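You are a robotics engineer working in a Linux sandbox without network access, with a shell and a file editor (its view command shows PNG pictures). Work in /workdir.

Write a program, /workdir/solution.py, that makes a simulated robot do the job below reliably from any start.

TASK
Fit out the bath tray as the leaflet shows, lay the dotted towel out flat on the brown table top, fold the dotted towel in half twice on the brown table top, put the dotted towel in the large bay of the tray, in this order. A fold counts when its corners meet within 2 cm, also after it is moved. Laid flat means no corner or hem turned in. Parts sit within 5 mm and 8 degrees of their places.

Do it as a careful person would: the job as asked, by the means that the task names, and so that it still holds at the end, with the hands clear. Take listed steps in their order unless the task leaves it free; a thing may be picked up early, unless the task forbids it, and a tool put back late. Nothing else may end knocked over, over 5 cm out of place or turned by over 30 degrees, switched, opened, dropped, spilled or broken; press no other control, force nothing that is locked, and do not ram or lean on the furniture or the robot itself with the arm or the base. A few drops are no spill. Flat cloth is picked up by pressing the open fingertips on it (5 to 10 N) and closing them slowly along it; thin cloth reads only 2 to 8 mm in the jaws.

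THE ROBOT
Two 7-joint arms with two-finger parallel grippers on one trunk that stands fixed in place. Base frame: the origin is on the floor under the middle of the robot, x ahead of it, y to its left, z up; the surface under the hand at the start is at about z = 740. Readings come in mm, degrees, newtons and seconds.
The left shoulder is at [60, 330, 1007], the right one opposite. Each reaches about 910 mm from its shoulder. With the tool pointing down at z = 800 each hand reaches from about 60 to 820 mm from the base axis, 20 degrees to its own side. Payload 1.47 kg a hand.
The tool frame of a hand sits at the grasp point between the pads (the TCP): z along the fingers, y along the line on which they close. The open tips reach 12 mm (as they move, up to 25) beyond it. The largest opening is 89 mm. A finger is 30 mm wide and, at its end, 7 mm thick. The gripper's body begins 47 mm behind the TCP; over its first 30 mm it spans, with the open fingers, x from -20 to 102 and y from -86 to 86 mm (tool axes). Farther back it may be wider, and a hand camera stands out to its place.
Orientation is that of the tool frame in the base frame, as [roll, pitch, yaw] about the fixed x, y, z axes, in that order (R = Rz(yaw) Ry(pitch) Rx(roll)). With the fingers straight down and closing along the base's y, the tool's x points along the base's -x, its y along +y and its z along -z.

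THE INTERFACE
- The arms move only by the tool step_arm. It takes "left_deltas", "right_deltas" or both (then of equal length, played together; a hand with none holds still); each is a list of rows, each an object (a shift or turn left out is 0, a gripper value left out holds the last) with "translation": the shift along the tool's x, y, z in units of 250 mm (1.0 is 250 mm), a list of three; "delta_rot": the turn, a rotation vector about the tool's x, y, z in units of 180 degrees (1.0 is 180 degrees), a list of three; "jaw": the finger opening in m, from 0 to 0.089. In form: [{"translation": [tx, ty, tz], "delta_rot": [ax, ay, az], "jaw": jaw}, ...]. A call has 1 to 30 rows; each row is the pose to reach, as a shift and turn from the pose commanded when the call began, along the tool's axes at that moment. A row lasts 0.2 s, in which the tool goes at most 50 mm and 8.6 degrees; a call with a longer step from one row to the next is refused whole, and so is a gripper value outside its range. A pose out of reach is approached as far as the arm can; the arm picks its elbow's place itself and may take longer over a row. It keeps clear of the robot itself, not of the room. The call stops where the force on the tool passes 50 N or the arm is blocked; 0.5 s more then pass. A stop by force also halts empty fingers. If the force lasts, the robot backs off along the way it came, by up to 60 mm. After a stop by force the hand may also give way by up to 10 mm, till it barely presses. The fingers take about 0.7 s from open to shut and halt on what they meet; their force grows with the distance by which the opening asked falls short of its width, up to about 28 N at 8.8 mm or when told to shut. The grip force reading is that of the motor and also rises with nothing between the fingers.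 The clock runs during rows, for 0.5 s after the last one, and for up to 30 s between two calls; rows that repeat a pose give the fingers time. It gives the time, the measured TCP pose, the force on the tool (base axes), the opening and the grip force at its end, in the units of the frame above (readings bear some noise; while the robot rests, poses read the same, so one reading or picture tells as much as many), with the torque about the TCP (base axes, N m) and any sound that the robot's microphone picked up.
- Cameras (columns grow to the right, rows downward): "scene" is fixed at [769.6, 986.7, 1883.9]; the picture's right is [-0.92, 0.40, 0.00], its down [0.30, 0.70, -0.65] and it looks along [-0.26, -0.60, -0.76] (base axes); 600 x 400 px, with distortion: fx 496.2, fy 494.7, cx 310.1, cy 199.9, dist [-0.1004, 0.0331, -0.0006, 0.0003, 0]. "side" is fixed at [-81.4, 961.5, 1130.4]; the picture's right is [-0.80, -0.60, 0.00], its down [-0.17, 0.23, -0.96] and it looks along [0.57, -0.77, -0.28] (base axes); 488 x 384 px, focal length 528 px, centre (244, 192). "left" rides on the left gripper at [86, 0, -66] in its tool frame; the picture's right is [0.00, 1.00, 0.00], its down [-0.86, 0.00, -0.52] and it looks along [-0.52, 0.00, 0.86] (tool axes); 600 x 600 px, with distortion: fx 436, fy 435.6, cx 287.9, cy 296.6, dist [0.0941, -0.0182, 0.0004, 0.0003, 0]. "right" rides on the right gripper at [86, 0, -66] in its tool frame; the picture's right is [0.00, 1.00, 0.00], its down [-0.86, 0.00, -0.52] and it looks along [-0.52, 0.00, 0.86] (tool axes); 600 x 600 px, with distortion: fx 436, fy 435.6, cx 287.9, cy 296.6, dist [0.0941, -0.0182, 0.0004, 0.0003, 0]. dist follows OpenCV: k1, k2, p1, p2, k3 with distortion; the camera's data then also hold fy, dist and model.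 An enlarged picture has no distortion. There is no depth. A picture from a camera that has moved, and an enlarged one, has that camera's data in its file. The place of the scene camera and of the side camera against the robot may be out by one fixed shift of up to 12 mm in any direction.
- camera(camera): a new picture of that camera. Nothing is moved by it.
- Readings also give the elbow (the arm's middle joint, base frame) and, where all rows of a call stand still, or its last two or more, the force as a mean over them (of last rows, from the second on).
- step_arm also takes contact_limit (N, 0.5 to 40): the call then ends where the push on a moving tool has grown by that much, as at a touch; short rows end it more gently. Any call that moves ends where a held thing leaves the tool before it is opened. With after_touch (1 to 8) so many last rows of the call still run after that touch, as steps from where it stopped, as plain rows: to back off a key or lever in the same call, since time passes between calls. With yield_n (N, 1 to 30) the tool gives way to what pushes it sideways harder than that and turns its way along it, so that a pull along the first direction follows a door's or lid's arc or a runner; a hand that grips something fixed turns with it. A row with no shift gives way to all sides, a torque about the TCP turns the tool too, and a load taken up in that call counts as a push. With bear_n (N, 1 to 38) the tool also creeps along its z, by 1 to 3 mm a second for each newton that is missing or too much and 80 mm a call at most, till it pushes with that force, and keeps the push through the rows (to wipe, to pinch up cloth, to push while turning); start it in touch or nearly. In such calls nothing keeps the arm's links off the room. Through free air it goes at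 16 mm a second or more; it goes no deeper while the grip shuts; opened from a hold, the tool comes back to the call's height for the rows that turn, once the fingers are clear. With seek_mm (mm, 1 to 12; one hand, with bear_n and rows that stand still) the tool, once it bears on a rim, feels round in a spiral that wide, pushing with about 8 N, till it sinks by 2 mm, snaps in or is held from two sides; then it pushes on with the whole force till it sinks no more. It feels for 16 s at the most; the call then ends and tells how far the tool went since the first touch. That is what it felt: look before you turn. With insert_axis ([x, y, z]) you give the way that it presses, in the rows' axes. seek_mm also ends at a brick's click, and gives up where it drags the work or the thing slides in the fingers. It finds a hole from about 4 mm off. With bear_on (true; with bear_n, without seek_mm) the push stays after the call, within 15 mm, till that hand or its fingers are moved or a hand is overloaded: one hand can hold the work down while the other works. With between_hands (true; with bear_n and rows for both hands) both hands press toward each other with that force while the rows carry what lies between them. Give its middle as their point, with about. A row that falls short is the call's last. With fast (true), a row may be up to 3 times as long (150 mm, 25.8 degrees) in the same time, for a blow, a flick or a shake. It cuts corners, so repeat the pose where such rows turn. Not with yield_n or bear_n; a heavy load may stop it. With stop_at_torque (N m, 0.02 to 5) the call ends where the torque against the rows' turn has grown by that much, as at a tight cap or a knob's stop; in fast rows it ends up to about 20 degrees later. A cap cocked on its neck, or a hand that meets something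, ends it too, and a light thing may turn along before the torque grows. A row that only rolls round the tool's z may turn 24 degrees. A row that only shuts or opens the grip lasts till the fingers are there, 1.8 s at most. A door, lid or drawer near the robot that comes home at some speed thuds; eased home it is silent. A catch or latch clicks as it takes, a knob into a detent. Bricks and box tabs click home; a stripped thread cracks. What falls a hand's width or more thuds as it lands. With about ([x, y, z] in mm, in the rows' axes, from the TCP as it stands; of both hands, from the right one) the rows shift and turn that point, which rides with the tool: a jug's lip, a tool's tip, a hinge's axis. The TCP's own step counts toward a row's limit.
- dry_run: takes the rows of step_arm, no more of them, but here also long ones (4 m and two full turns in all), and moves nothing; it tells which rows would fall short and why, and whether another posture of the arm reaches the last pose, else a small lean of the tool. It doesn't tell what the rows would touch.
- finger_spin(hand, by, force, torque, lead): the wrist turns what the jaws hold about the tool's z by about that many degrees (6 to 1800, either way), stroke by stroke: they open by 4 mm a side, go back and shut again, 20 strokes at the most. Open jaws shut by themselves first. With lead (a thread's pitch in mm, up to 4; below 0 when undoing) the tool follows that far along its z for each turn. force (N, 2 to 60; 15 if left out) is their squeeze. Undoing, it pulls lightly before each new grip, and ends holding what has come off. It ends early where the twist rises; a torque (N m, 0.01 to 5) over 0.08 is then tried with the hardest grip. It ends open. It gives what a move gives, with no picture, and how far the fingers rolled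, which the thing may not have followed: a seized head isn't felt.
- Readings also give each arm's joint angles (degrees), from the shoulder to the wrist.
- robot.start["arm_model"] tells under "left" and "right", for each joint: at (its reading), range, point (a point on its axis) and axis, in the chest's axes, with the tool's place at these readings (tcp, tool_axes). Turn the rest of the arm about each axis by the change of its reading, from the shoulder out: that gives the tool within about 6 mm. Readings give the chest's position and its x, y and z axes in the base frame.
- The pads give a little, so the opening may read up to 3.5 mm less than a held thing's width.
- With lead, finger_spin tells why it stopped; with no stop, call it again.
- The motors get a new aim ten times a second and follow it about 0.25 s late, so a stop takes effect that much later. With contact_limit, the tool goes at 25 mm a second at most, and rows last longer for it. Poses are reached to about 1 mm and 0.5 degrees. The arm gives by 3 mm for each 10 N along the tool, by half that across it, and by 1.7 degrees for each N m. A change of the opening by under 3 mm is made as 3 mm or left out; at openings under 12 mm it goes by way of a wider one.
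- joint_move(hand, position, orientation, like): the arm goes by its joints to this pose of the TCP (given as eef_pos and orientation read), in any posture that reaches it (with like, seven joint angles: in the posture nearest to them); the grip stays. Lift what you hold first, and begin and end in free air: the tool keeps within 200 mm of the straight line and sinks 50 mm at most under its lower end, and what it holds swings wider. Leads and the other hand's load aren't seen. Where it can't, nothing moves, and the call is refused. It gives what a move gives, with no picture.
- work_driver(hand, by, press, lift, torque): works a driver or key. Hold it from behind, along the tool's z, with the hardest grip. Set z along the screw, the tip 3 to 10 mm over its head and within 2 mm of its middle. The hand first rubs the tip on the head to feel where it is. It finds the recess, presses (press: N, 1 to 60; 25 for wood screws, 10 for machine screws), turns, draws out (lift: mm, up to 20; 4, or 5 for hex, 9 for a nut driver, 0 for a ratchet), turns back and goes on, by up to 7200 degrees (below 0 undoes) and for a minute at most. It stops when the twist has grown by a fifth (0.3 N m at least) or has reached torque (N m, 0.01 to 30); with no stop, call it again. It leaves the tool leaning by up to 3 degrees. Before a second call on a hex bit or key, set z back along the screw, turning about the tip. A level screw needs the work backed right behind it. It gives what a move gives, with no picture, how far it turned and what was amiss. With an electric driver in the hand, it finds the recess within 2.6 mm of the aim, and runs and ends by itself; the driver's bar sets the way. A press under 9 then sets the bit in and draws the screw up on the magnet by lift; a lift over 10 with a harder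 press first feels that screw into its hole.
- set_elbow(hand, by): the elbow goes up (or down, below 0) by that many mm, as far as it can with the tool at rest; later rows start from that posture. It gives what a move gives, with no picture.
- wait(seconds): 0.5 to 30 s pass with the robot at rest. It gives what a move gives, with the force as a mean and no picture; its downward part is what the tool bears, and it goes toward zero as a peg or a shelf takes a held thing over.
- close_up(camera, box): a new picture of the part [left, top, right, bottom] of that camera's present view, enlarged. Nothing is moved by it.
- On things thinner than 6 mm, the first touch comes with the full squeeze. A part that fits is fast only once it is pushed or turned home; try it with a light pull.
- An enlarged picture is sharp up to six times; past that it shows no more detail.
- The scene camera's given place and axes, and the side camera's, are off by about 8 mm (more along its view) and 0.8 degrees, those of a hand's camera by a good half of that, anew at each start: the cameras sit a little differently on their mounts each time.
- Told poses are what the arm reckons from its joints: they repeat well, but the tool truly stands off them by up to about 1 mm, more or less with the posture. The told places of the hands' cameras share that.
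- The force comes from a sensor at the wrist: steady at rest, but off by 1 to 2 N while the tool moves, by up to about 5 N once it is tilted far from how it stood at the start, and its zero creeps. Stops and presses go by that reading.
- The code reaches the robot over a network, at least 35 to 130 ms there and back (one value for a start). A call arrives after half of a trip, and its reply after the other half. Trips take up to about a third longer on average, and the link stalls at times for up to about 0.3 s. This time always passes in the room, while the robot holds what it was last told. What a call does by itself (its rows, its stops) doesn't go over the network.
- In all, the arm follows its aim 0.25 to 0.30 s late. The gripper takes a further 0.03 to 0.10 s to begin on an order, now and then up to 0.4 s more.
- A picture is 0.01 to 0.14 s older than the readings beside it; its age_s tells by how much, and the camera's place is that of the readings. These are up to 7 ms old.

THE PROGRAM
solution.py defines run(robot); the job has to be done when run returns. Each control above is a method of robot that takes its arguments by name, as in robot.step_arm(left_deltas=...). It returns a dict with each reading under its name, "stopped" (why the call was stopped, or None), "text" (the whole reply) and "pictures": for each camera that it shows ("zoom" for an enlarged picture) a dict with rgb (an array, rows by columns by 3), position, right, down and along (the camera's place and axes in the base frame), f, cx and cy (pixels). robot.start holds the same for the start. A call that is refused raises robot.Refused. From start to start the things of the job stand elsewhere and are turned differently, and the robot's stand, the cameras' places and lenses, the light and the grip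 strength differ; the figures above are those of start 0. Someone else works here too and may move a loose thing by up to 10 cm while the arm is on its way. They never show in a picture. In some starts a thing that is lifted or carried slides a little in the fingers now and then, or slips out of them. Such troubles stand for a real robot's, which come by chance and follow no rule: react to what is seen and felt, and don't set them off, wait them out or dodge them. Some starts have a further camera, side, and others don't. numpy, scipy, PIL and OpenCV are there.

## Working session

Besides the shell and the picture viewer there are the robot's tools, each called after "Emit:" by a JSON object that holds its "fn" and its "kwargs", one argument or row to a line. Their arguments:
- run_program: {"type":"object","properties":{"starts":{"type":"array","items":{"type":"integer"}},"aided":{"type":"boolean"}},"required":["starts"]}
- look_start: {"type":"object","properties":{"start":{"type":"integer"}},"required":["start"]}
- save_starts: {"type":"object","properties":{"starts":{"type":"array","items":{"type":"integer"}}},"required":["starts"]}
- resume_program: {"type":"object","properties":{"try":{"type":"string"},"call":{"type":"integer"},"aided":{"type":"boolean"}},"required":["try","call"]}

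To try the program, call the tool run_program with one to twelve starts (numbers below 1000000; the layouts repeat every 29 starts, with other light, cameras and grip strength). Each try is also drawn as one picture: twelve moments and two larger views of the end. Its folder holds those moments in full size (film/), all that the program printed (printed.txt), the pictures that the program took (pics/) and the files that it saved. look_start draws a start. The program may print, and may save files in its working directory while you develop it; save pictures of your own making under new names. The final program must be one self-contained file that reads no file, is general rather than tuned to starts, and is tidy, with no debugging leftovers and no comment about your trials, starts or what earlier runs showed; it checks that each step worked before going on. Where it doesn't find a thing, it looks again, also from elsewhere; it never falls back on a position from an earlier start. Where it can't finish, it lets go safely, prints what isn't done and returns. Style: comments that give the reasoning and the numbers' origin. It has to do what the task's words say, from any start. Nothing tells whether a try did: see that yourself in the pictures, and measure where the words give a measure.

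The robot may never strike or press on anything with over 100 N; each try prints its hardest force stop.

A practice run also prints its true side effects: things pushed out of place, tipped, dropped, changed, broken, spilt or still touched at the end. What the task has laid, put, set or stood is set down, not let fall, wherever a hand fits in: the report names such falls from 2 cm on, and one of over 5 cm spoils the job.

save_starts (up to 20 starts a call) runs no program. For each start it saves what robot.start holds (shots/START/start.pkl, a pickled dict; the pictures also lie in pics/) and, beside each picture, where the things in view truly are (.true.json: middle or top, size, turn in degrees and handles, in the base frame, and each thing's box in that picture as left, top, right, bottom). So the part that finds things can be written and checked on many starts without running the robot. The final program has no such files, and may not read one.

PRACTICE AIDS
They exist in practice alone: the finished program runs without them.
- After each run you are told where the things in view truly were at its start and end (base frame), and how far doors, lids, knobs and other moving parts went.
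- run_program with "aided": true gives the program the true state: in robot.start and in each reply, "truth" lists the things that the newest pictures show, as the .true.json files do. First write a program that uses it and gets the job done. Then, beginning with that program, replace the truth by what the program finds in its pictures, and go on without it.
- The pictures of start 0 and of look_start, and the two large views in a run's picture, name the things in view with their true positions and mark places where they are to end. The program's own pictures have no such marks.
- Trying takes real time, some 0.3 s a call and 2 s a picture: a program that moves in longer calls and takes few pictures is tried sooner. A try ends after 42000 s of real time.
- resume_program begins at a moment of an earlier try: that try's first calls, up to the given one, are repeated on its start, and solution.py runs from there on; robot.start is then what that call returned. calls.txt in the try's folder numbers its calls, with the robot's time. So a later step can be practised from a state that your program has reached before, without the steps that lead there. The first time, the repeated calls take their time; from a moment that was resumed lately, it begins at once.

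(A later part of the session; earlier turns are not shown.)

```bash
cd /workdir && for s in 116 118 119 121 122 124 125 127 129 132 138 141; do echo "== $s"; grep -n -E "Trying again|Not done|EXC|Traceback" runs/032_start$s/log.txt | cut -c1-140 | head -24; done
```

```text
== 116
354:[206 398s 1232r] Trying again: the move was stopped: stopped in row 11 (left hand): the held thing left the tool; the commanded pose is 
587:[346 674s 3227r] Trying again: the move was stopped: stopped in row 13 (right hand): the arm was blocked (forearm on something outside);
595:[349 680s 3236r] Trying again: the move was stopped: stopped in row 2 (right hand): the arm was blocked (forearm on something outside); 
== 118
73:[46 95s 285r] Trying again: the bottle stand has moved between the fingers.
394:[236 438s 1358r] Trying again: the soap dish was not found.
428:[262 487s 1506r] Trying again: the soap dish was not found.
462:[288 539s 1663r] Trying again: the soap dish was not found.
496:[314 591s 1821r] Trying again: the soap dish was not found.
530:[340 643s 1976r] Trying again: the soap dish was not found.
533:[340 643s 1976r] Not done: the soap dish is not in its place.
534:[340 643s 1976r] Not done: the soap is not in its place.
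872:[555 1061s 4818r] Trying again: the left hand cannot get at a corner.
1001:[636 1225s 5718r] Trying again: the move was stopped: stopped in row 14 (right hand): the arm was blocked (forearm on something outside
1016:[643 1234s 5743r] Trying again: the hands cannot take the towel where it lies.
1029:[650 1248s 5773r] Trying again: the hands cannot take the towel where it lies.
1119:[707 1353s 6530r] Traceback (most recent call last):
== 119
242:[136 275s 975r] Trying again: the orange bottle has moved between the fingers.
258:[146 288s 1006r] Trying again: the orange bottle has moved between the fingers.
274:[156 301s 1039r] Trying again: the orange bottle has moved between the fingers.
290:[166 313s 1074r] Trying again: the orange bottle has moved between the fingers.
409:[229 420s 1437r] Trying again: the move was stopped: stopped in row 7 (left hand): the held thing left the tool; the commanded pose is n
444:[250 448s 1527r] Trying again: the soap slipped out.
== 121
168:[90 224s 770r] Trying again: the white bottle is no longer where it was.
412:[234 484s 1571r] Trying again: the soap was not found.
446:[260 533s 1713r] Trying again: the soap was not found.
480:[286 581s 1848r] Trying again: the soap was not found.
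514:[312 627s 1982r] Trying again: the soap was not found.
548:[338 674s 2121r] Trying again: the soap was not found.
551:[338 674s 2121r] Not done: the soap is not in its place.
== 122
135:[74 154s 507r] Trying again: the white bottle is no longer where it was.
154:[86 178s 584r] Trying again: the white bottle is no longer where it was.
173:[98 202s 642r] Trying again: the white bottle is no longer where it was.
192:[110 224s 705r] Trying again: the white bottle is no longer where it was.
211:[122 246s 764r] Trying again: the white bottle is no longer where it was.
230:[134 270s 823r] Trying again: the white bottle is no longer where it was.
249:[146 292s 880r] Trying again: the white bottle is no longer where it was.
380:[217 420s 1298r] Trying again: the jaws did not close on the soap.
392:[224 430s 1326r] Trying again: the soap has moved.
397:[226 433s 1337r] Trying again: no hand can take the soap where it stands.
402:[228 435s 1344r] Trying again: no hand can take the soap where it stands.
407:[230 437s 1350r] Trying again: no hand can take the soap where it stands.
412:[232 438s 1357r] Trying again: no hand can take the soap where it stands.
417:[234 440s 1362r] Trying again: no hand can take the soap where it stands.
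420:[234 440s 1362r] Not done: the white bottle is not in its place.
421:[234 440s 1362r] Not done: the soap is not in its place.
478:[273 514s 1984r] Trying again: the left hand does not get hold of the towel.
541:[316 595s 2720r] Trying again: the right hand does not get hold of the towel.
900:[543 1023s 6219r] Trying again: the hands cannot take the towel where it lies.
913:[550 1037s 6249r] Trying again: the hands cannot take the towel where it lies.
950:[574 1084s 6521r] Traceback (most recent call last):
== 124
69:[42 97s 320r] Trying again: the bottle stand has moved.
83:[50 109s 357r] Trying again: the bottle stand has moved between the fingers.
99:[60 123s 405r] Trying again: the bottle stand has moved between the fingers.
115:[70 136s 449r] Trying again: the bottle stand has moved between the fingers.
131:[80 149s 493r] Trying again: the bottle stand has moved between the fingers.
147:[90 162s 538r] Trying again: the bottle stand has moved between the fingers.
151:[92 165s 547r] Trying again: no hand can take the soap dish where it stands.
156:[94 167s 556r] Trying again: no hand can take the soap dish where it stands.
161:[96 169s 562r] Trying again: no hand can take the soap dish where it stands.
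166:[98 171s 569r] Trying again: no hand can take the soap dish where it stands.
171:[100 172s 575r] Trying again: no hand can take the soap dish where it stands.
176:[102 174s 581r] Trying again: no hand can take the soap dish where it stands.
181:[104 176s 587r] Trying again: no hand can take the soap dish where it stands.
184:[104 176s 587r] Not done: the bottle stand is not in its place.
185:[104 176s 587r] Not done: the green bottle is not in its place.
186:[104 176s 587r] Not done: the white bottle is not in its place.
187:[104 176s 587r] Not done: the orange bottle is not in its place.
188:[104 176s 587r] Not done: the soap dish is not in its place.
189:[104 176s 587r] Not done: the soap is not in its place.
215:[121 218s 799r] Trying again: the towel has moved.
309:[181 347s 1970r] Trying again: there is no room to lay the towel.
547:[332 630s 4610r] Trying again: the right hand fell short.
742:[457 868s 6543r] Traceback (most recent call last):
== 125
59:[36 84s 274r] Trying again: the move was stopped: stopped in row 5 (left hand): the held thing left the tool; the commanded pose is now t
83:[52 114s 359r] Trying again: the jaws did not close on the bottle stand.
95:[59 125s 396r] Trying again: the bottle stand is no longer where it was.
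113:[70 148s 479r] Trying again: the bottle stand is no longer where it was.
131:[81 170s 553r] Trying again: the bottle stand is no longer where it was.
149:[92 193s 622r] Trying again: the bottle stand is no longer where it was.
167:[103 218s 693r] Trying again: the bottle stand is no longer where it was.
275:[162 319s 983r] Not done: the bottle stand is not in its place.
276:[162 319s 983r] Not done: the green bottle is not in its place.
277:[162 319s 983r] Not done: the white bottle is not in its place.
278:[162 319s 983r] Not done: the orange bottle is not in its place.
402:[240 480s 2401r] Trying again: the hands cannot take the towel where it lies.
415:[247 494s 2443r] Trying again: the hands cannot take the towel where it lies.
529:[318 634s 3624r] Trying again: there is no room to lay the towel.
541:[325 651s 3672r] Trying again: there is no room to lay the towel.
553:[332 665s 3711r] Trying again: there is no room to lay the towel.
849:[515 1008s 6507r] Traceback (most recent call last):
== 127
407:[234 443s 1348r] Trying again: the soap was not found.
441:[260 493s 1496r] Trying again: the soap was not found.
475:[286 541s 1641r] Trying again: the soap was not found.
509:[312 591s 1787r] Trying again: the soap was not found.
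529:[326 614s 1855r] Trying again: no hand can take the soap where it stands.
532:[326 614s 1855r] Not done: the soap is not in its place.
== 129
249:[139 283s 882r] Trying again: the move was stopped: stopped in row 15 (right hand): the held thing left the tool; the commanded pose is 
339:[192 370s 1141r] Trying again: the move was stopped: stopped in row 8 (right hand): the held thing left the tool; the commanded pose is 
373:[218 424s 1295r] Trying again: the soap dish was not found.
407:[244 479s 1459r] Trying again: the soap dish was not found.
441:[270 532s 1613r] Trying again: the soap dish was not found.
475:[296 586s 1775r] Trying again: the soap dish was not found.
509:[322 640s 1936r] Trying again: the soap dish was not found.
512:[322 640s 1936r] Not done: the soap dish is not in its place.
513:[322 640s 1936r] Not done: the soap is not in its place.
722:[455 892s 4169r] Trying again: the towel has moved.
888:[560 1093s 5592r] Trying again: there is no clear way for the right hand.
993:[626 1225s 6512r] Traceback (most recent call last):
== 132
224:[124 250s 808r] Trying again: the fingers met something on their way round the soap dish.
236:[131 260s 835r] Trying again: the soap dish has moved.
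313:[174 342s 1083r] Trying again: the move was stopped: stopped in row 1 (left hand): the held thing left the tool; the commanded pose is n
319:[175 343s 1085r] Trying again: the move was stopped: stopped in row 1 (left hand): the held thing left the tool; the commanded pose is n
348:[194 371s 1164r] Trying again: the move was stopped: stopped in row 1 (left hand): the held thing left the tool; the commanded pose is n
533:[307 590s 2779r] Trying again: the right hand cannot get at a corner.
545:[314 606s 2821r] Trying again: the right hand cannot get at a corner.
606:[351 674s 3281r] Trying again: the left hand fell short.
621:[361 696s 3353r] Trying again: there is no clear way for the right hand.
633:[368 710s 3380r] Trying again: there is no clear way for the right hand.
659:[385 748s 3687r] Trying again: the towel has moved.
992:[592 1144s 6519r] Traceback (most recent call last):
== 138
386:[219 441s 1857r] Trying again: the left hand does not get hold of the towel.
== 141
116:[66 145s 481r] Trying again: the left hand fell short.
147:[82 177s 591r] Trying again: the left hand fell short.
177:[98 206s 675r] Trying again: the left hand fell short.
213:[117 240s 775r] Trying again: the left hand fell short.
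267:[148 294s 942r] Trying again: the left hand fell short.
297:[164 323s 1033r] Trying again: the left hand fell short.
327:[180 354s 1126r] Trying again: the left hand fell short.
357:[196 382s 1218r] Trying again: the left hand fell short.
388:[212 410s 1314r] Trying again: the left hand fell short.
418:[228 438s 1408r] Trying again: the left hand fell short.
448:[244 467s 1506r] Trying again: the left hand fell short.
607:[329 618s 1999r] Not done: the white bottle is not in its place.
```

```bash
cd /workdir && cat tools/dev.py exp/b1.py tools/sum.sh tools/part.sh; head -30 runs/032_start124/log.txt | cut -c1-200
```

```text
# ---- development logging (never part of the final file)
import os as _os, sys as _sys, time as _time, pickle as _pickle, traceback as _tb
START = int(_os.getcwd().split('start')[-1].split('_')[0]) if 'start' in _os.getcwd() else 0
_log = open('log.txt', 'w', buffering=1); _D = dict(n=0, truth=None, t0=_time.time(), t=0, views=0, cell=None)
np.set_printoptions(precision=1, suppress=True, linewidth=250)
_NAMES = {'bottle stand': STAND, 'blue soap dish': DISH, 'yuzu soap': SOAP, 'small body wash bottle': GREEN, 'small conditioner bottle': PLAIN, 'small shampoo bottle': ORANGE, 'cypress bath tray': TRAY}
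def _s(a):
    if isinstance(a, Thing): return f'<{a.shape.name} {_s(a.centre)} y{a.yaw:.1f} t{np.degrees(np.arccos(np.clip(a.axes[2,2],-1,1))):.1f} s{a.score:.2f}>'
    if isinstance(a, (Solid, Bottle)): return a.name
    if isinstance(a, Tip): return f'<{"pt" if a.hems is None else "C" + "-+"[int(np.linalg.det(a.hems) > 0)]} {a.place[0]:.0f},{a.place[1]:.0f} a{angle_of(a.inward):.0f} s{a.score:.2f} f{a.free:.1f}>'
    if isinstance(a, Pinch): return f'{a.hand}:[{_s(a.tip)},{a.facing:.0f}] {a.opening:.0f}'
    if isinstance(a, View): return f'view{a.number}'
    if isinstance(a, np.ndarray): return f'array{a.shape}' if a.size > 24 else _s(a.tolist())
    if isinstance(a, (list, tuple)): return '[' + ','.join(_s(x) for x in a) + ']'
    if isinstance(a, dict): return '{' + ','.join(f'{_s(k)}:{_s(v)}' for k, v in a.items()) + '}'
    if isinstance(a, (float, np.floating)): return f'{a:.1f}'
    return str(a)[:300] if not isinstance(a, str) else a
def print(*a): _log.write(f'[{_D["n"]} {_D["t"]:.0f}s {_time.time()-_D["t0"]:.0f}r] ' + ' '.join(_s(x) for x in a) + '\n')
def true(name):
    for t in _D['truth'] or ():
        if t['name'] == name or _NAMES.get(t['name']) is name: return t
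def _tr(shape):
    t = true(shape)
    return f"true{_s(t['centre'])} y{t['yaw']+90} t{t['tilt']}" if t else ''
def _wrap(owner, name, after=None, quiet=False):
    f = getattr(owner, name)
    def g(self, *a, **k):
        if not quiet: print('>', name, *a, *([k] if k else []))
        r = f(self, *a, **k)
        if after: after(self, r, *a, **k)
        return r
    setattr(owner, name, g)
def _called(self, r, control, **k):
    _D['n'] += 1; _D['t'] = r.get('time_s', _D['t']); _D['cell'] = self
    if r.get('truth'): _D['truth'] = r['truth']
    if _time.time() - _D['t0'] > globals().get('LIMIT', 1e9): raise RuntimeError('dev time limit')
    if control != 'camera':
        hs = [h for h in SIDE if h + '_deltas' in k or k.get('hand') == h]
        print('  .', control[:5], *[f"{h[0]}{len(k.get(h+'_deltas',[]))} {_s(self.pose(h))} F{_s(self.force(h))} w{self.opening(h)} g{self.readings[h+'_finger_force']:.0f} q{[round(v) for v in self.readings[h+'_joint angles']]}".replace(', ', ',') for h in hs])
        for h in getattr(self, 'loads', ()):
            t = true(self.loads[h].shape)
            if t: print('  . load off', (np.array(t['centre']) - self.load_at(h, self.pose(h)).centre) @ self.axes(h), 'tilt', t['tilt'])
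    if r.get('stopped'): print('  . stopped:', r['stopped'][:90])
    if 'seek_mm' in k: print('  seek:', r['text'][-260:].replace(chr(10), ' '))
def _looked(self, v, hand):
    v.number = _D['views']; _D['views'] += 1
    _os.makedirs('views', exist_ok=True)
    pic = dict(v.picture); pic['rgb'] = cv2.imencode('.png', pic['rgb'])[1]
    _pickle.dump(dict(pic=pic, hand=hand, pos=self.place(hand), rot=self.axes(hand), w=self.opening(hand), mount=v.camera.mount, tones=v.camera.table_tones, truth=_D['truth'], n=_D['n'],
                      things={k.name: (t.centre, t.axes) for k, t in self.things.items()}, loads={h: (t.shape.name, t.centre, t.axes) for h, t in self.loads.items()}), open(f'views/{v.number}.pkl', 'wb'))
    print('  look', hand, v)
def save_state(cell):
    _pickle.dump(dict(cams={h: (c.mount, c.table_tones) for h, c in cell.cameras.items()}, things={k.name: (t.centre, t.axes) for k, t in cell.things.items()}, leaflet=cell.leaflet, heap=cell.heap, edge=cell.table_edge), open('state.pkl', 'wb'))
def load_state(cell, f):
    s = _pickle.load(open(f, 'rb')); by = {k.name: k for k in _NAMES.values()}
    for h, (m, t) in s['cams'].items(): cell.cameras[h].mount, cell.cameras[h].table_tones = m, t
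    cell.things = {by[n]: Thing(by[n], *v) for n, v in s['things'].items()}; cell.leaflet, cell.heap, cell.table_edge = s['leaflet'], s['heap'], s['edge']
_wrap(Arms, 'call', _called, True); _wrap(Cell, 'look', _looked, True)
_wrap(Cell, 'recheck', lambda s, r, v, k: print('  recheck', r, s.things[k], _tr(k)), True)
_wrap(Cell, 'spot', lambda s, r, v, k, rests: print('  spot', k, s.things.get(k), _tr(k)), True)
_wrap(Cell, 'survey', lambda s, r: (save_state(s), print('surveyed', {h: c.mount for h, c in s.cameras.items()}, 'edge', s.table_edge, 'leaflet', s.leaflet[[0, 29], :2], *[f'\n      {_s(t)} {_tr(k)}' for k, t in s.things.items()])))
for _n in ('pick', 'set_down', 'insert', 'find', 'recover'): _wrap(Fitter, _n)
_wrap(Fitter, 'lower', lambda s, r, *a: print('  lowered to', r), True)
_wrap(Fitter, 'fit_out', lambda s, r: (save_state(s.cell), print('FITTED')), True)
_wrap(Fitter, 'is_seated', lambda s, r, step: print('SEATED' if r else 'NOT SEATED', s.seat(*step), _tr(step[0])), True)
_confirm = confirm
def confirm(view, guess, radius, covers=(), freedom=RESTING, least=0.6):
    t = _confirm(view, guess, radius, covers, freedom, least)
    if freedom is not RESTING or least in (0.1, 0.4): print('  confirm', view, t, 'shift', t.centre - guess.centre, _tr(t.shape))
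    return t
def _tw():
    t = true('dotted towel'); return f"{_s(np.array(t['own_corners']).astype(int))} open {t['lies_open']} top {t.get('top_z')} " + str({k: v for k, v in t.items() if k not in ('name', 'centre', 'corners', 'own_corners', 'lies_open', 'top_z', 'box')} or '') if t else ''
_wrap(Folder, 'overview', lambda s, r, *a: print('TOP', r.plan.view, f'area {r.area / LONG / SHORT:.3f}', _tw(), 'frame', np.array([t.place for t in r.frame()]).round().astype(int), 'sides', r.sides().round().astype(int), 'blunt', [round(t.missing) for t in r.frame()], 'tips', r.tips()[:4]), True)
_wrap(Folder, 'close_on', lambda s, r, p: print('PINCHED', {p.hand: s.cell.opening(p.hand)}))
_wrap(Folder, 'stretch', lambda s, r: print('STRETCHED', r, {h: s.cell.opening(h) for h in s.holds}), True)
_wrap(Folder, 'find_room', lambda s, r: (save_state(s.cell), print('ROOM', r, r - [s.cell.table_edge + SHORT, s.cell.things[TRAY].centre[1] + 143])), True)
for _n in ('take', 'let_go', 'recover', 'spread', 'smooth', 'stroke', 'slide', 'draw_out', 'lay_open', 'fold', 'fold_again', 'unfold', 'stow', 'inspect'): _wrap(Folder, _n)
#HOOKS
_run = run
def run(robot):
    _D['truth'] = robot.start.get('truth')
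    try: _run(robot)
    except Exception: print(_tb.format_exc()); _sys.stdout.write('EXC\n')
    print('END')


_stow = Folder.stow
def stow(self):
    global STOW_BITE
    STOW_BITE = (45, 60, 72)[START % 3]; return _stow(self)
Folder.stow = stow
_carry = Folder.carry
def carry(self, ways, step=30):
    if step < 40: [self.cell.look(h) for h in ways]; print('PEEK held', _tw())
    _carry(self, ways, step)
    if step < 40: [self.cell.look(h) for h in ways]; print('PEEK laid', _tw())
Folder.carry = carry
_let_go = Folder.let_go
def let_go(self, hand, *a):
    _let_go(self, hand, *a); self.cell.look(hand); print('PEEK let', hand, _tw())
Folder.let_go = let_go
LIMIT = 6500
#!/bin/sh
# sum.sh run-number : one-line events of each start
for d in /workdir/runs/$1_start*; do echo "## $d"; grep -hE "SEATED|Trying|Not done|seek|FITTED|Error|END|left the|${2:-XXXX}" $d/log.txt | cut -c1-${3:-150}; done
#!/bin/sh
# part.sh run first last : log lines of these calls
awk -v a=$2 -v b=$3 '/^\[/{n=substr($1,2)+0} n>=a && n<=b' /workdir/runs/$1/log.txt | sed 's/ q\[.*//; s/ [0-9]*r\]/]/; s/  *\. / /; s/step_ //; s/: stopped in//; s/the force on the tool changed.*/force/' | cut -c1-${4:-170}
[0 0s 0r] > survey
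[1 1s 3r]   . step_ l3 [457.1,274.8,1100.3,-0.0,0.1,-0.1] F[0.7,-0.1,-0.1] w88.7 g0 q[62,-22,-44,110,-15,86,-158] r3 [375.2,-112.7,1099.9,0.0,0.0,-0.0] F[0.2,0.1,-0.1] w88.7 g0 q[56,-19,-17,114,-6,85,
[2 4s 10r]   . joint r0 [461.8,-330.1,1128.5,-180.0,20.0,-0.0] F[0.2,-0.2,-0.1] w88.7 g0 q[-33,-34,24,124,18,68,-15]
[3 8s 17r]   . joint l0 [462.0,329.6,1128.3,180.1,19.9,0.0] F[0.6,0.9,0.3] w88.7 g0 q[-33,-34,24,124,18,68,-14]
[4 9s 20r]   . step_ r1 [461.8,-329.9,1128.6,-180.4,20.0,-0.1] F[-0.1,-0.1,-0.2] w88.7 g0 q[-33,-34,24,124,18,68,-14]
[5 9s 21r]   look right view0
[6 11s 25r]   . step_ r6 [681.1,-199.5,1098.6,-179.5,32.0,0.1] F[0.2,-0.1,-0.5] w88.7 g0 q[-32,12,50,98,-24,46,27]
[7 11s 26r]   look right view1
[8 12s 28r]   . step_ l1 [461.3,330.0,1128.7,180.0,20.0,0.0] F[0.7,0.7,-0.1] w88.7 g0 q[-33,-34,23,125,18,68,-15]
[9 12s 29r]   look left view2
[10 14s 34r]   . step_ l6 [692.1,419.1,1105.4,180.0,25.9,-0.2] F[0.3,0.1,1.3] w88.7 g0 q[-34,14,28,89,-4,54,-6]
[11 14s 36r]   look left view3
[12 16s 41r]   . step_ l6 [651.7,161.5,1099.4,180.2,26.0,0.3] F[0.6,1.1,-0.2] w88.7 g0 q[-13,10,35,94,-18,54,28]
[13 16s 43r]   look left view4
[13 16s 51r]   spot soap <soap [817.4,356.0,753.0] y-23.4 t0.0 s1.38> true[810.0,355.0,753.0] y157.0 t0
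[13 16s 62r]   spot soap dish <soap dish [718.8,188.0,765.0] y-48.6 t0.0 s1.10> true[714.0,187.0,765.0] y132.0 t0
[13 16s 63r]   spot green bottle <green bottle [492.5,170.0,785.0] y18.7 t0.0 s0.96> true[487.0,169.0,785.0] y112.0 t0
[13 16s 64r]   spot orange bottle <orange bottle [679.2,413.6,785.0] y-0.0 t0.0 s1.10> true[674.0,412.0,785.0] y130.0 t0
[13 16s 67r]   spot white bottle <white bottle [468.5,441.1,785.0] y-0.0 t0.0 s1.12> true[461.0,438.0,785.0] y120.0 t0
[13 16s 89r]   spot bottle stand <bottle stand [506.1,285.7,765.0] y55.3 t0.0 s0.71> true[499.0,284.0,765.0] y236.0 t0
[14 33s 121r]   . step_ l23 [454.3,250.4,947.3,34.2,0.2,0.1] F[0.3,0.2,0.1] w88.7 g0 q[-17,-13,27,133,7,59,-140]
[15 33s 123r]   look left view5
[16 36s 129r]   . step_ l10 [521.3,224.0,947.1,104.4,0.0,-0.1] F[0.1,-0.1,-1.0] w88.7 g0 q[-19,2,32,118,-1,60,-62]
[17 36s 130r]   look left view6
[18 38s 138r]   . step_ l11 [570.5,290.3,948.3,184.5,-0.2,-0.2] F[0.0,0.1,-0.3] w88.7 g0 q[-17,10,23,109,-4,62,12]
[19 38s 140r]   look left view7
[20 51s 183r]   . step_ l8 [362.8,543.0,1020.4,223.8,0.3,0.3] F[0.0,0.2,0.2] w88.7 g0 q[-40,-21,4,129,2,72,7]
[21 56s 198r]   . step_ r24 [554.5,-221.5,900.5,-29.6,-0.3,0.2] F[0.2,0.2,0.1] w88.7 g0 q[-52,31,74,113,-34,62,-114]
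[22 56s 200r]   look right view8
[23 59s 206r]   . step_ r10 [581.3,-211.6,900.7,-99.9,0.3,0.0] F[0.4,0.0,0.5] w88.7 g0 q[-36,26,55,107,-24,60,-50]
```

```bash
cd /workdir && tools/part.sh 032_start124 28 62 190; echo; tools/part.sh 032_start119 128 137 190
```

```text
[28 72s] l8 [499.2,284.0,876.0,235.5,-0.4,0.0] F[0.4,-0.1,-0.1] w88.7 g0
[29 72s]   look left view11
[29 72s]   recheck True <bottle stand [499.5,284.4,765.0] y55.8 t0.0 s0.61> true[499.0,284.0,765.0] y236.0 t0
[30 73s] l1 [498.8,283.9,875.6,235.5,-0.3,-0.1] F[0.1,0.3,-0.1] w82.2 g0
[31 74s] l2 [500.6,284.4,821.9,235.6,0.3,0.1] F[0.5,-0.4,-0.3] w82.2 g0
[32 77s] l9 [498.5,284.2,781.7,236.1,0.2,0.1] F[0.5,-0.1,-0.3] w82.2 g0
[33 77s]   look left view12
[33 77s]   recheck True <bottle stand [499.4,283.6,765.0] y55.6 t0.0 s0.76> true[499.0,284.0,765.0] y236.0 t0
[34 79s] l1 [498.8,285.0,782.0,236.0,0.1,-0.3] F[-0.3,0.3,2.0] w51.5 g24
[35 80s] l1 [498.6,284.4,806.5,236.0,-0.0,-0.2] F[0.1,0.3,-0.6] w51.5 g24
[35 80s] load off [0.3,-0.9,0.5] tilt 0
[35 80s] > set_down left <bottle stand [518.0,-75.0,765.0] y0.0 t0.0 s-1.00>
[36 83s] l14 [517.7,-74.6,806.0,179.8,-0.1,-0.2] F[0.1,0.1,-0.8] w51.5 g24
[36 83s] load off [-0.6,0.3,-0.0] tilt 0
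[37 86s] l10 [518.4,-75.6,782.1,180.3,-0.1,-0.1] F[-1.0,1.1,3.7] w51.5 g24
[37 86s] load off [-0.3,0.4,0.1] tilt 0
[37 86s]   lowered to 2.1
[38 87s] l1 [517.4,-75.3,780.0,180.3,-0.5,0.1] F[-0.1,0.2,0.3] w67.6 g0
[38 87s] load off [0.8,0.7,-2.0] tilt 0
[39 89s] l5 [518.3,-74.4,875.2,180.2,-0.4,-0.1] F[0.5,0.4,-0.8] w67.6 g0
[39 89s] > pick right <bottle stand [518.0,-75.0,765.0] y0.0 t0.0 s-1.00> [518.0,-75.0,789.3,-180.0,0.0,0.0]
[40 93s] l15 [364.3,540.7,1020.2,256.3,0.2,0.1] F[0.6,0.1,-0.1] w88.3 g0
[41 97s] r12 [518.8,-77.6,873.6,-180.4,0.1,-0.2] F[0.2,0.1,-0.1] w88.7 g0
[42 97s]   look right view13
[42 97s]   recheck True <bottle stand [532.9,-71.7,765.0] y0.9 t0.0 s0.51> true[518.0,-76.0,765.0] y180.0 t0
[42 97s] Trying again: the bottle stand has moved.
[42 97s] > recover
[43 101s] r6 [648.1,-231.6,977.0,-194.7,-0.3,-0.1] F[0.3,-0.1,-0.2] w88.7 g0
[44 101s]   look right view14
[44 101s]   recheck True <tray [589.8,-302.1,761.0] y0.1 t0.0 s0.96> true[575.0,-300.0,761.0] y0.0 t0
[44 101s] > pick right <bottle stand [532.9,-71.7,765.0] y0.9 t0.0 s0.51> [532.9,-71.7,789.3,-179.1,0.0,0.0]
[45 104s] r5 [533.1,-72.7,874.7,-179.3,-0.0,0.1] F[0.0,0.1,0.0] w88.7 g0
[46 104s]   look right view15
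[46 104s]   recheck True <bottle stand [531.4,-72.1,765.0] y0.8 t0.0 s0.43> true[518.0,-76.0,765.0] y180.0 t0
[47 106s] r1 [534.1,-73.1,875.0,-179.3,-0.0,0.1] F[0.2,-0.1,-0.2] w82.2 g0
[48 106s] r1 [531.3,-71.5,831.0,-179.3,-0.1,0.1] F[0.1,0.4,-0.1] w82.2 g0
[49 109s] r9 [530.9,-72.3,789.1,-178.8,0.4,-0.2] F[0.0,0.1,0.3] w82.2 g0
[50 109s]   look right view16
[50 109s]   recheck True <bottle stand [525.5,-68.4,765.0] y0.9 t0.0 s0.37> true[518.0,-76.0,765.0] y180.0 t0
[50 109s] Trying again: the bottle stand has moved between the fingers.
[50 109s] > recover
[51 111s] r1 [530.9,-72.2,789.3,-178.8,0.4,-0.1] F[0.0,0.1,0.1] w88.7 g0
[52 113s] r2 [531.1,-72.1,873.9,-178.8,0.4,-0.1] F[0.1,0.2,-0.1] w88.7 g0
[53 116s] r6 [661.1,-243.6,978.5,-195.3,-0.1,0.0] F[0.0,0.0,0.1] w88.7 g0
[54 116s]   look right view17
[54 116s]   recheck True <tray [589.0,-307.3,761.0] y0.1 t0.0 s1.03> true[575.0,-300.0,761.0] y0.0 t0
[54 116s] > pick right <bottle stand [525.5,-68.4,765.0] y0.9 t0.0 s0.37> [525.5,-68.4,789.3,-179.1,0.0,0.0]
[55 118s] r6 [524.6,-68.8,874.8,-179.2,-0.1,-0.0] F[0.2,-0.3,-0.3] w88.7 g0
[56 118s]   look right view18
[56 118s]   recheck True <bottle stand [532.2,-72.3,765.0] y0.9 t0.0 s0.50> true[518.0,-76.0,765.0] y180.0 t0
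[57 120s] r1 [524.5,-68.0,875.8,-179.0,-0.0,0.0] F[0.0,0.0,-0.2] w82.2 g0
[58 121s] r2 [532.2,-72.2,830.5,-179.0,-0.1,-0.0] F[-0.1,0.5,0.2] w82.2 g0
[59 123s] r9 [532.0,-72.5,789.1,-179.0,-0.0,0.0] F[0.3,0.0,-0.1] w82.2 g0
[60 123s]   look right view19
[60 123s]   recheck True <bottle stand [525.8,-68.5,765.0] y0.9 t0.0 s0.37> true[518.0,-76.0,765.0] y180.0 t0
[60 123s] Trying again: the bottle stand has moved between the fingers.
[60 123s] > recover
[61 125s] r1 [532.0,-72.6,789.0,-179.0,-0.0,0.0] F[0.1,0.0,-0.4] w88.7 g0
[62 126s] r2 [532.3,-73.4,874.5,-179.0,-0.0,0.0] F[0.1,-0.3,-0.2] w88.7 g0

[128 259s] l1 [432.7,-104.0,808.6,180.4,-0.2,0.1] F[0.0,0.4,0.1] w46.8 g0
[128 259s] load off [0.3,1.0,0.3] tilt 1
[129 260s] l3 [432.5,-103.8,874.3,180.4,-0.2,-0.0] F[0.4,0.1,-0.7] w46.8 g0
[129 260s] > pick right <orange bottle [432.0,-105.0,785.0] y0.0 t0.0 s-1.00> [432.0,-105.0,806.6,-150.0,0.0,0.0]
[130 265s] l15 [366.3,541.3,1020.3,264.7,0.2,0.1] F[0.0,0.2,-0.2] w88.8 g0
[131 268s] r11 [431.5,-106.3,874.6,-150.0,-0.2,-0.1] F[-0.2,0.1,-0.4] w88.8 g0
[132 268s]   look right view31
[132 268s]   recheck True <orange bottle [430.9,-106.0,785.0] y0.1 t0.0 s0.93> true[432.0,-105.0,786.0] y116.0 t1
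[133 270s] r1 [431.0,-105.4,875.0,-150.0,-0.2,-0.1] F[-0.2,0.2,-0.5] w61.6 g0
[134 271s] r1 [431.0,-105.4,872.4,-150.0,0.3,-0.1] F[-0.1,0.1,-0.7] w61.6 g0
[135 275s] r14 [431.1,-106.4,806.8,-150.0,0.0,0.1] F[0.0,0.3,-0.4] w61.6 g0
[136 275s]   look right view32
[136 275s]   recheck True <orange bottle [427.2,-107.9,785.0] y-4.4 t0.0 s0.87> true[432.0,-105.0,786.0] y116.0 t1
[136 275s] Trying again: the orange bottle has moved between the fingers.
[136 275s] > recover
[137 276s] r1 [431.2,-106.3,807.0,-150.0,0.0,0.1] F[-0.2,0.2,-0.3] w75.6 g0
```

```bash
cd /workdir && for d in runs/032_start* runs/027_start*; do echo "$(basename $d) $(grep -A8 'surveyed' $d/log.txt | grep -E 'surveyed|<tray' | sed 's/.*surveyed//; s/edge.*//' | tr '\n' ' ' | tr -s ' ')"; done
```

```text
032_start116  {left:[2.0,5.1,2.0,0.2,0.7,0.8],right:[-2.0,2.1,-5.2,0.4,0.2,0.0]} <tray [475.2,-249.1,761.0] y0.1 t0.0 s-1.00> true[475.0,-250.0,761.0] y0.0 t0 
032_start118  {left:[1.9,-5.0,1.7,0.1,0.0,0.2],right:[1.5,-3.4,-8.5,-0.1,0.5,0.4]} <tray [375.0,-249.6,761.0] y-0.3 t0.0 s-1.00> true[375.0,-250.0,761.0] y0.0 t0 
032_start119  {left:[-0.6,-2.5,-18.0,0.2,0.4,0.4],right:[5.5,-1.1,-5.8,0.5,-0.0,-0.3]} <tray [525.8,-350.0,761.0] y0.2 t0.0 s-1.00> true[525.0,-350.0,761.0] y0.0 t0 
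032_start121  {left:[2.1,3.5,1.0,0.3,-0.4,-0.4],right:[1.7,2.1,-0.0,-0.4,-0.1,0.1]} <tray [523.9,-399.9,761.0] y-0.2 t0.0 s-1.00> true[525.0,-400.0,761.0] y0.0 t0 
032_start122  {left:[-6.1,11.0,-0.1,0.1,0.1,-0.0],right:[4.0,-4.3,-7.7,-0.1,-0.0,-0.2]} <tray [524.0,-449.2,761.0] y-0.3 t0.0 s-1.00> true[525.0,-450.0,761.0] y0.0 t0 
032_start124  {left:[1.1,6.1,2.9,-0.0,0.0,-0.4],right:[-5.6,-1.1,-7.8,0.3,0.5,0.5]} <tray [574.8,-292.4,761.0] y-1.0 t0.0 s-1.00> true[575.0,-300.0,761.0] y0.0 t0 
032_start125  {left:[0.9,-1.1,-7.0,0.3,0.2,0.8],right:[-1.4,1.6,3.3,0.1,-0.4,0.1]} <tray [573.9,-299.6,761.0] y-0.5 t0.0 s-1.00> true[575.0,-300.0,761.0] y0.0 t0 
032_start127  {left:[2.2,-3.5,2.7,0.8,-0.2,-0.2],right:[-0.3,2.7,-4.3,-0.1,0.2,-0.1]} <tray [574.3,-349.8,761.0] y0.3 t0.0 s-1.00> true[575.0,-350.0,761.0] y0.0 t0 
032_start129  {left:[-5.0,-1.0,5.7,0.1,-0.5,0.0],right:[3.6,3.7,-6.3,0.2,0.2,0.1]} <tray [575.5,-450.7,761.0] y0.1 t0.0 s-1.00> true[575.0,-450.0,761.0] y0.0 t0 
032_start132  {left:[-2.7,3.3,6.7,-0.1,0.3,0.2],right:[-2.3,2.1,3.4,0.4,-0.3,-0.2]} <tray [426.4,-299.5,761.0] y0.4 t0.0 s-1.00> true[425.0,-300.0,761.0] y0.0 t0 
032_start138  {left:[-1.4,1.4,-8.8,0.2,0.3,0.4],right:[0.6,-1.2,-4.3,-0.0,0.1,0.2]} <tray [574.5,-450.1,761.0] y-0.7 t0.0 s-1.00> true[575.0,-450.0,761.0] y0.0 t0 
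032_start141  {left:[-5.1,1.6,7.4,0.1,0.3,-0.0],right:[-0.7,-1.7,-4.0,0.1,0.1,0.1]} <tray [524.6,-349.4,761.0] y0.2 t0.0 s-1.00> true[525.0,-350.0,761.0] y0.0 t0 
027_start100  {left:[-1.0,2.2,5.2,0.1,0.4,0.4],right:[1.7,2.2,-10.8,-0.3,0.0,-0.0]} <tray [575.2,-449.2,761.0] y0.4 t0.0 s-1.00> true[575.0,-450.0,761.0] y0.0 t0 
027_start103  {left:[-3.2,0.7,-7.2,0.3,0.1,-0.2],right:[-1.2,-1.4,5.9,-0.3,0.4,0.3]} <tray [424.6,-299.3,761.0] y-0.4 t0.0 s-1.00> true[425.0,-300.0,761.0] y0.0 t0 
027_start106  {left:[-0.4,5.3,-3.9,0.3,0.2,-0.4],right:[2.7,-1.5,7.8,-0.7,-0.2,-0.1]} <tray [575.9,-399.7,761.0] y-0.2 t0.0 s-1.00> true[575.0,-400.0,761.0] y0.0 t0 
027_start109  {left:[-0.6,0.5,0.9,-0.3,0.0,-0.0],right:[3.9,-2.8,8.4,0.2,-0.0,0.1]} <tray [575.9,-449.3,761.0] y0.2 t0.0 s-1.00> true[575.0,-450.0,761.0] y0.0 t0 
027_start114  {left:[1.6,1.8,-6.9,-0.2,-0.0,-0.2],right:[1.1,6.4,3.5,-0.3,-0.6,-0.2]} <tray [474.8,-450.1,761.0] y-0.1 t0.0 s-1.00> true[475.0,-450.0,761.0] y0.0 t0 
027_start115  {left:[0.9,4.5,-4.9,0.2,0.1,-0.1],right:[-1.3,2.6,-2.9,-0.2,0.1,0.1]} <tray [574.6,-300.8,761.0] y-0.5 t0.0 s-1.00> true[575.0,-300.0,761.0] y0.0 t0 
027_start87  {left:[-0.9,-1.5,-0.5,0.2,0.4,0.4],right:[2.3,1.0,-2.1,-0.5,0.1,-0.2]} <tray [473.7,-249.7,761.0] y-0.2 t0.0 s-1.00> true[475.0,-250.0,761.0] y0.0 t0 
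027_start89  {left:[-5.3,4.6,6.8,0.2,0.0,-0.2],right:[-2.5,1.7,-10.4,0.1,0.0,0.1]} <tray [375.1,-249.9,761.0] y0.3 t0.0 s-1.00> true[375.0,-250.0,761.0] y0.0 t0 
027_start90  {left:[0.5,3.5,-4.5,0.5,-0.3,-0.5],right:[3.7,-2.3,-1.7,0.3,-0.2,-0.2]} <tray [524.2,-350.3,761.0] y-0.5 t0.0 s-1.00> true[525.0,-350.0,761.0] y0.0 t0 
027_start92  {left:[-3.0,3.1,-4.8,-0.3,0.3,-0.5],right:[0.2,-0.8,-2.8,0.4,-0.0,0.0]} <tray [525.3,-400.2,761.0] y-0.1 t0.0 s-1.00> true[525.0,-400.0,761.0] y0.0 t0 
027_start96  {left:[-4.6,3.9,-8.1,-0.1,0.5,0.9],right:[-1.5,-1.9,7.6,-0.0,0.4,-0.9]} <tray [576.0,-299.4,761.0] y1.2 t0.0 s-1.00> true[575.0,-300.0,761.0] y0.0 t0 
027_start97  {left:[0.2,-1.4,0.6,-0.3,0.5,0.6],right:[-0.9,-1.1,0.6,-0.2,-0.6,-0.1]} <tray [423.7,-399.8,761.0] y-0.5 t0.0 s-1.00> true[425.0,-400.0,761.0] y0.0 t0 
```

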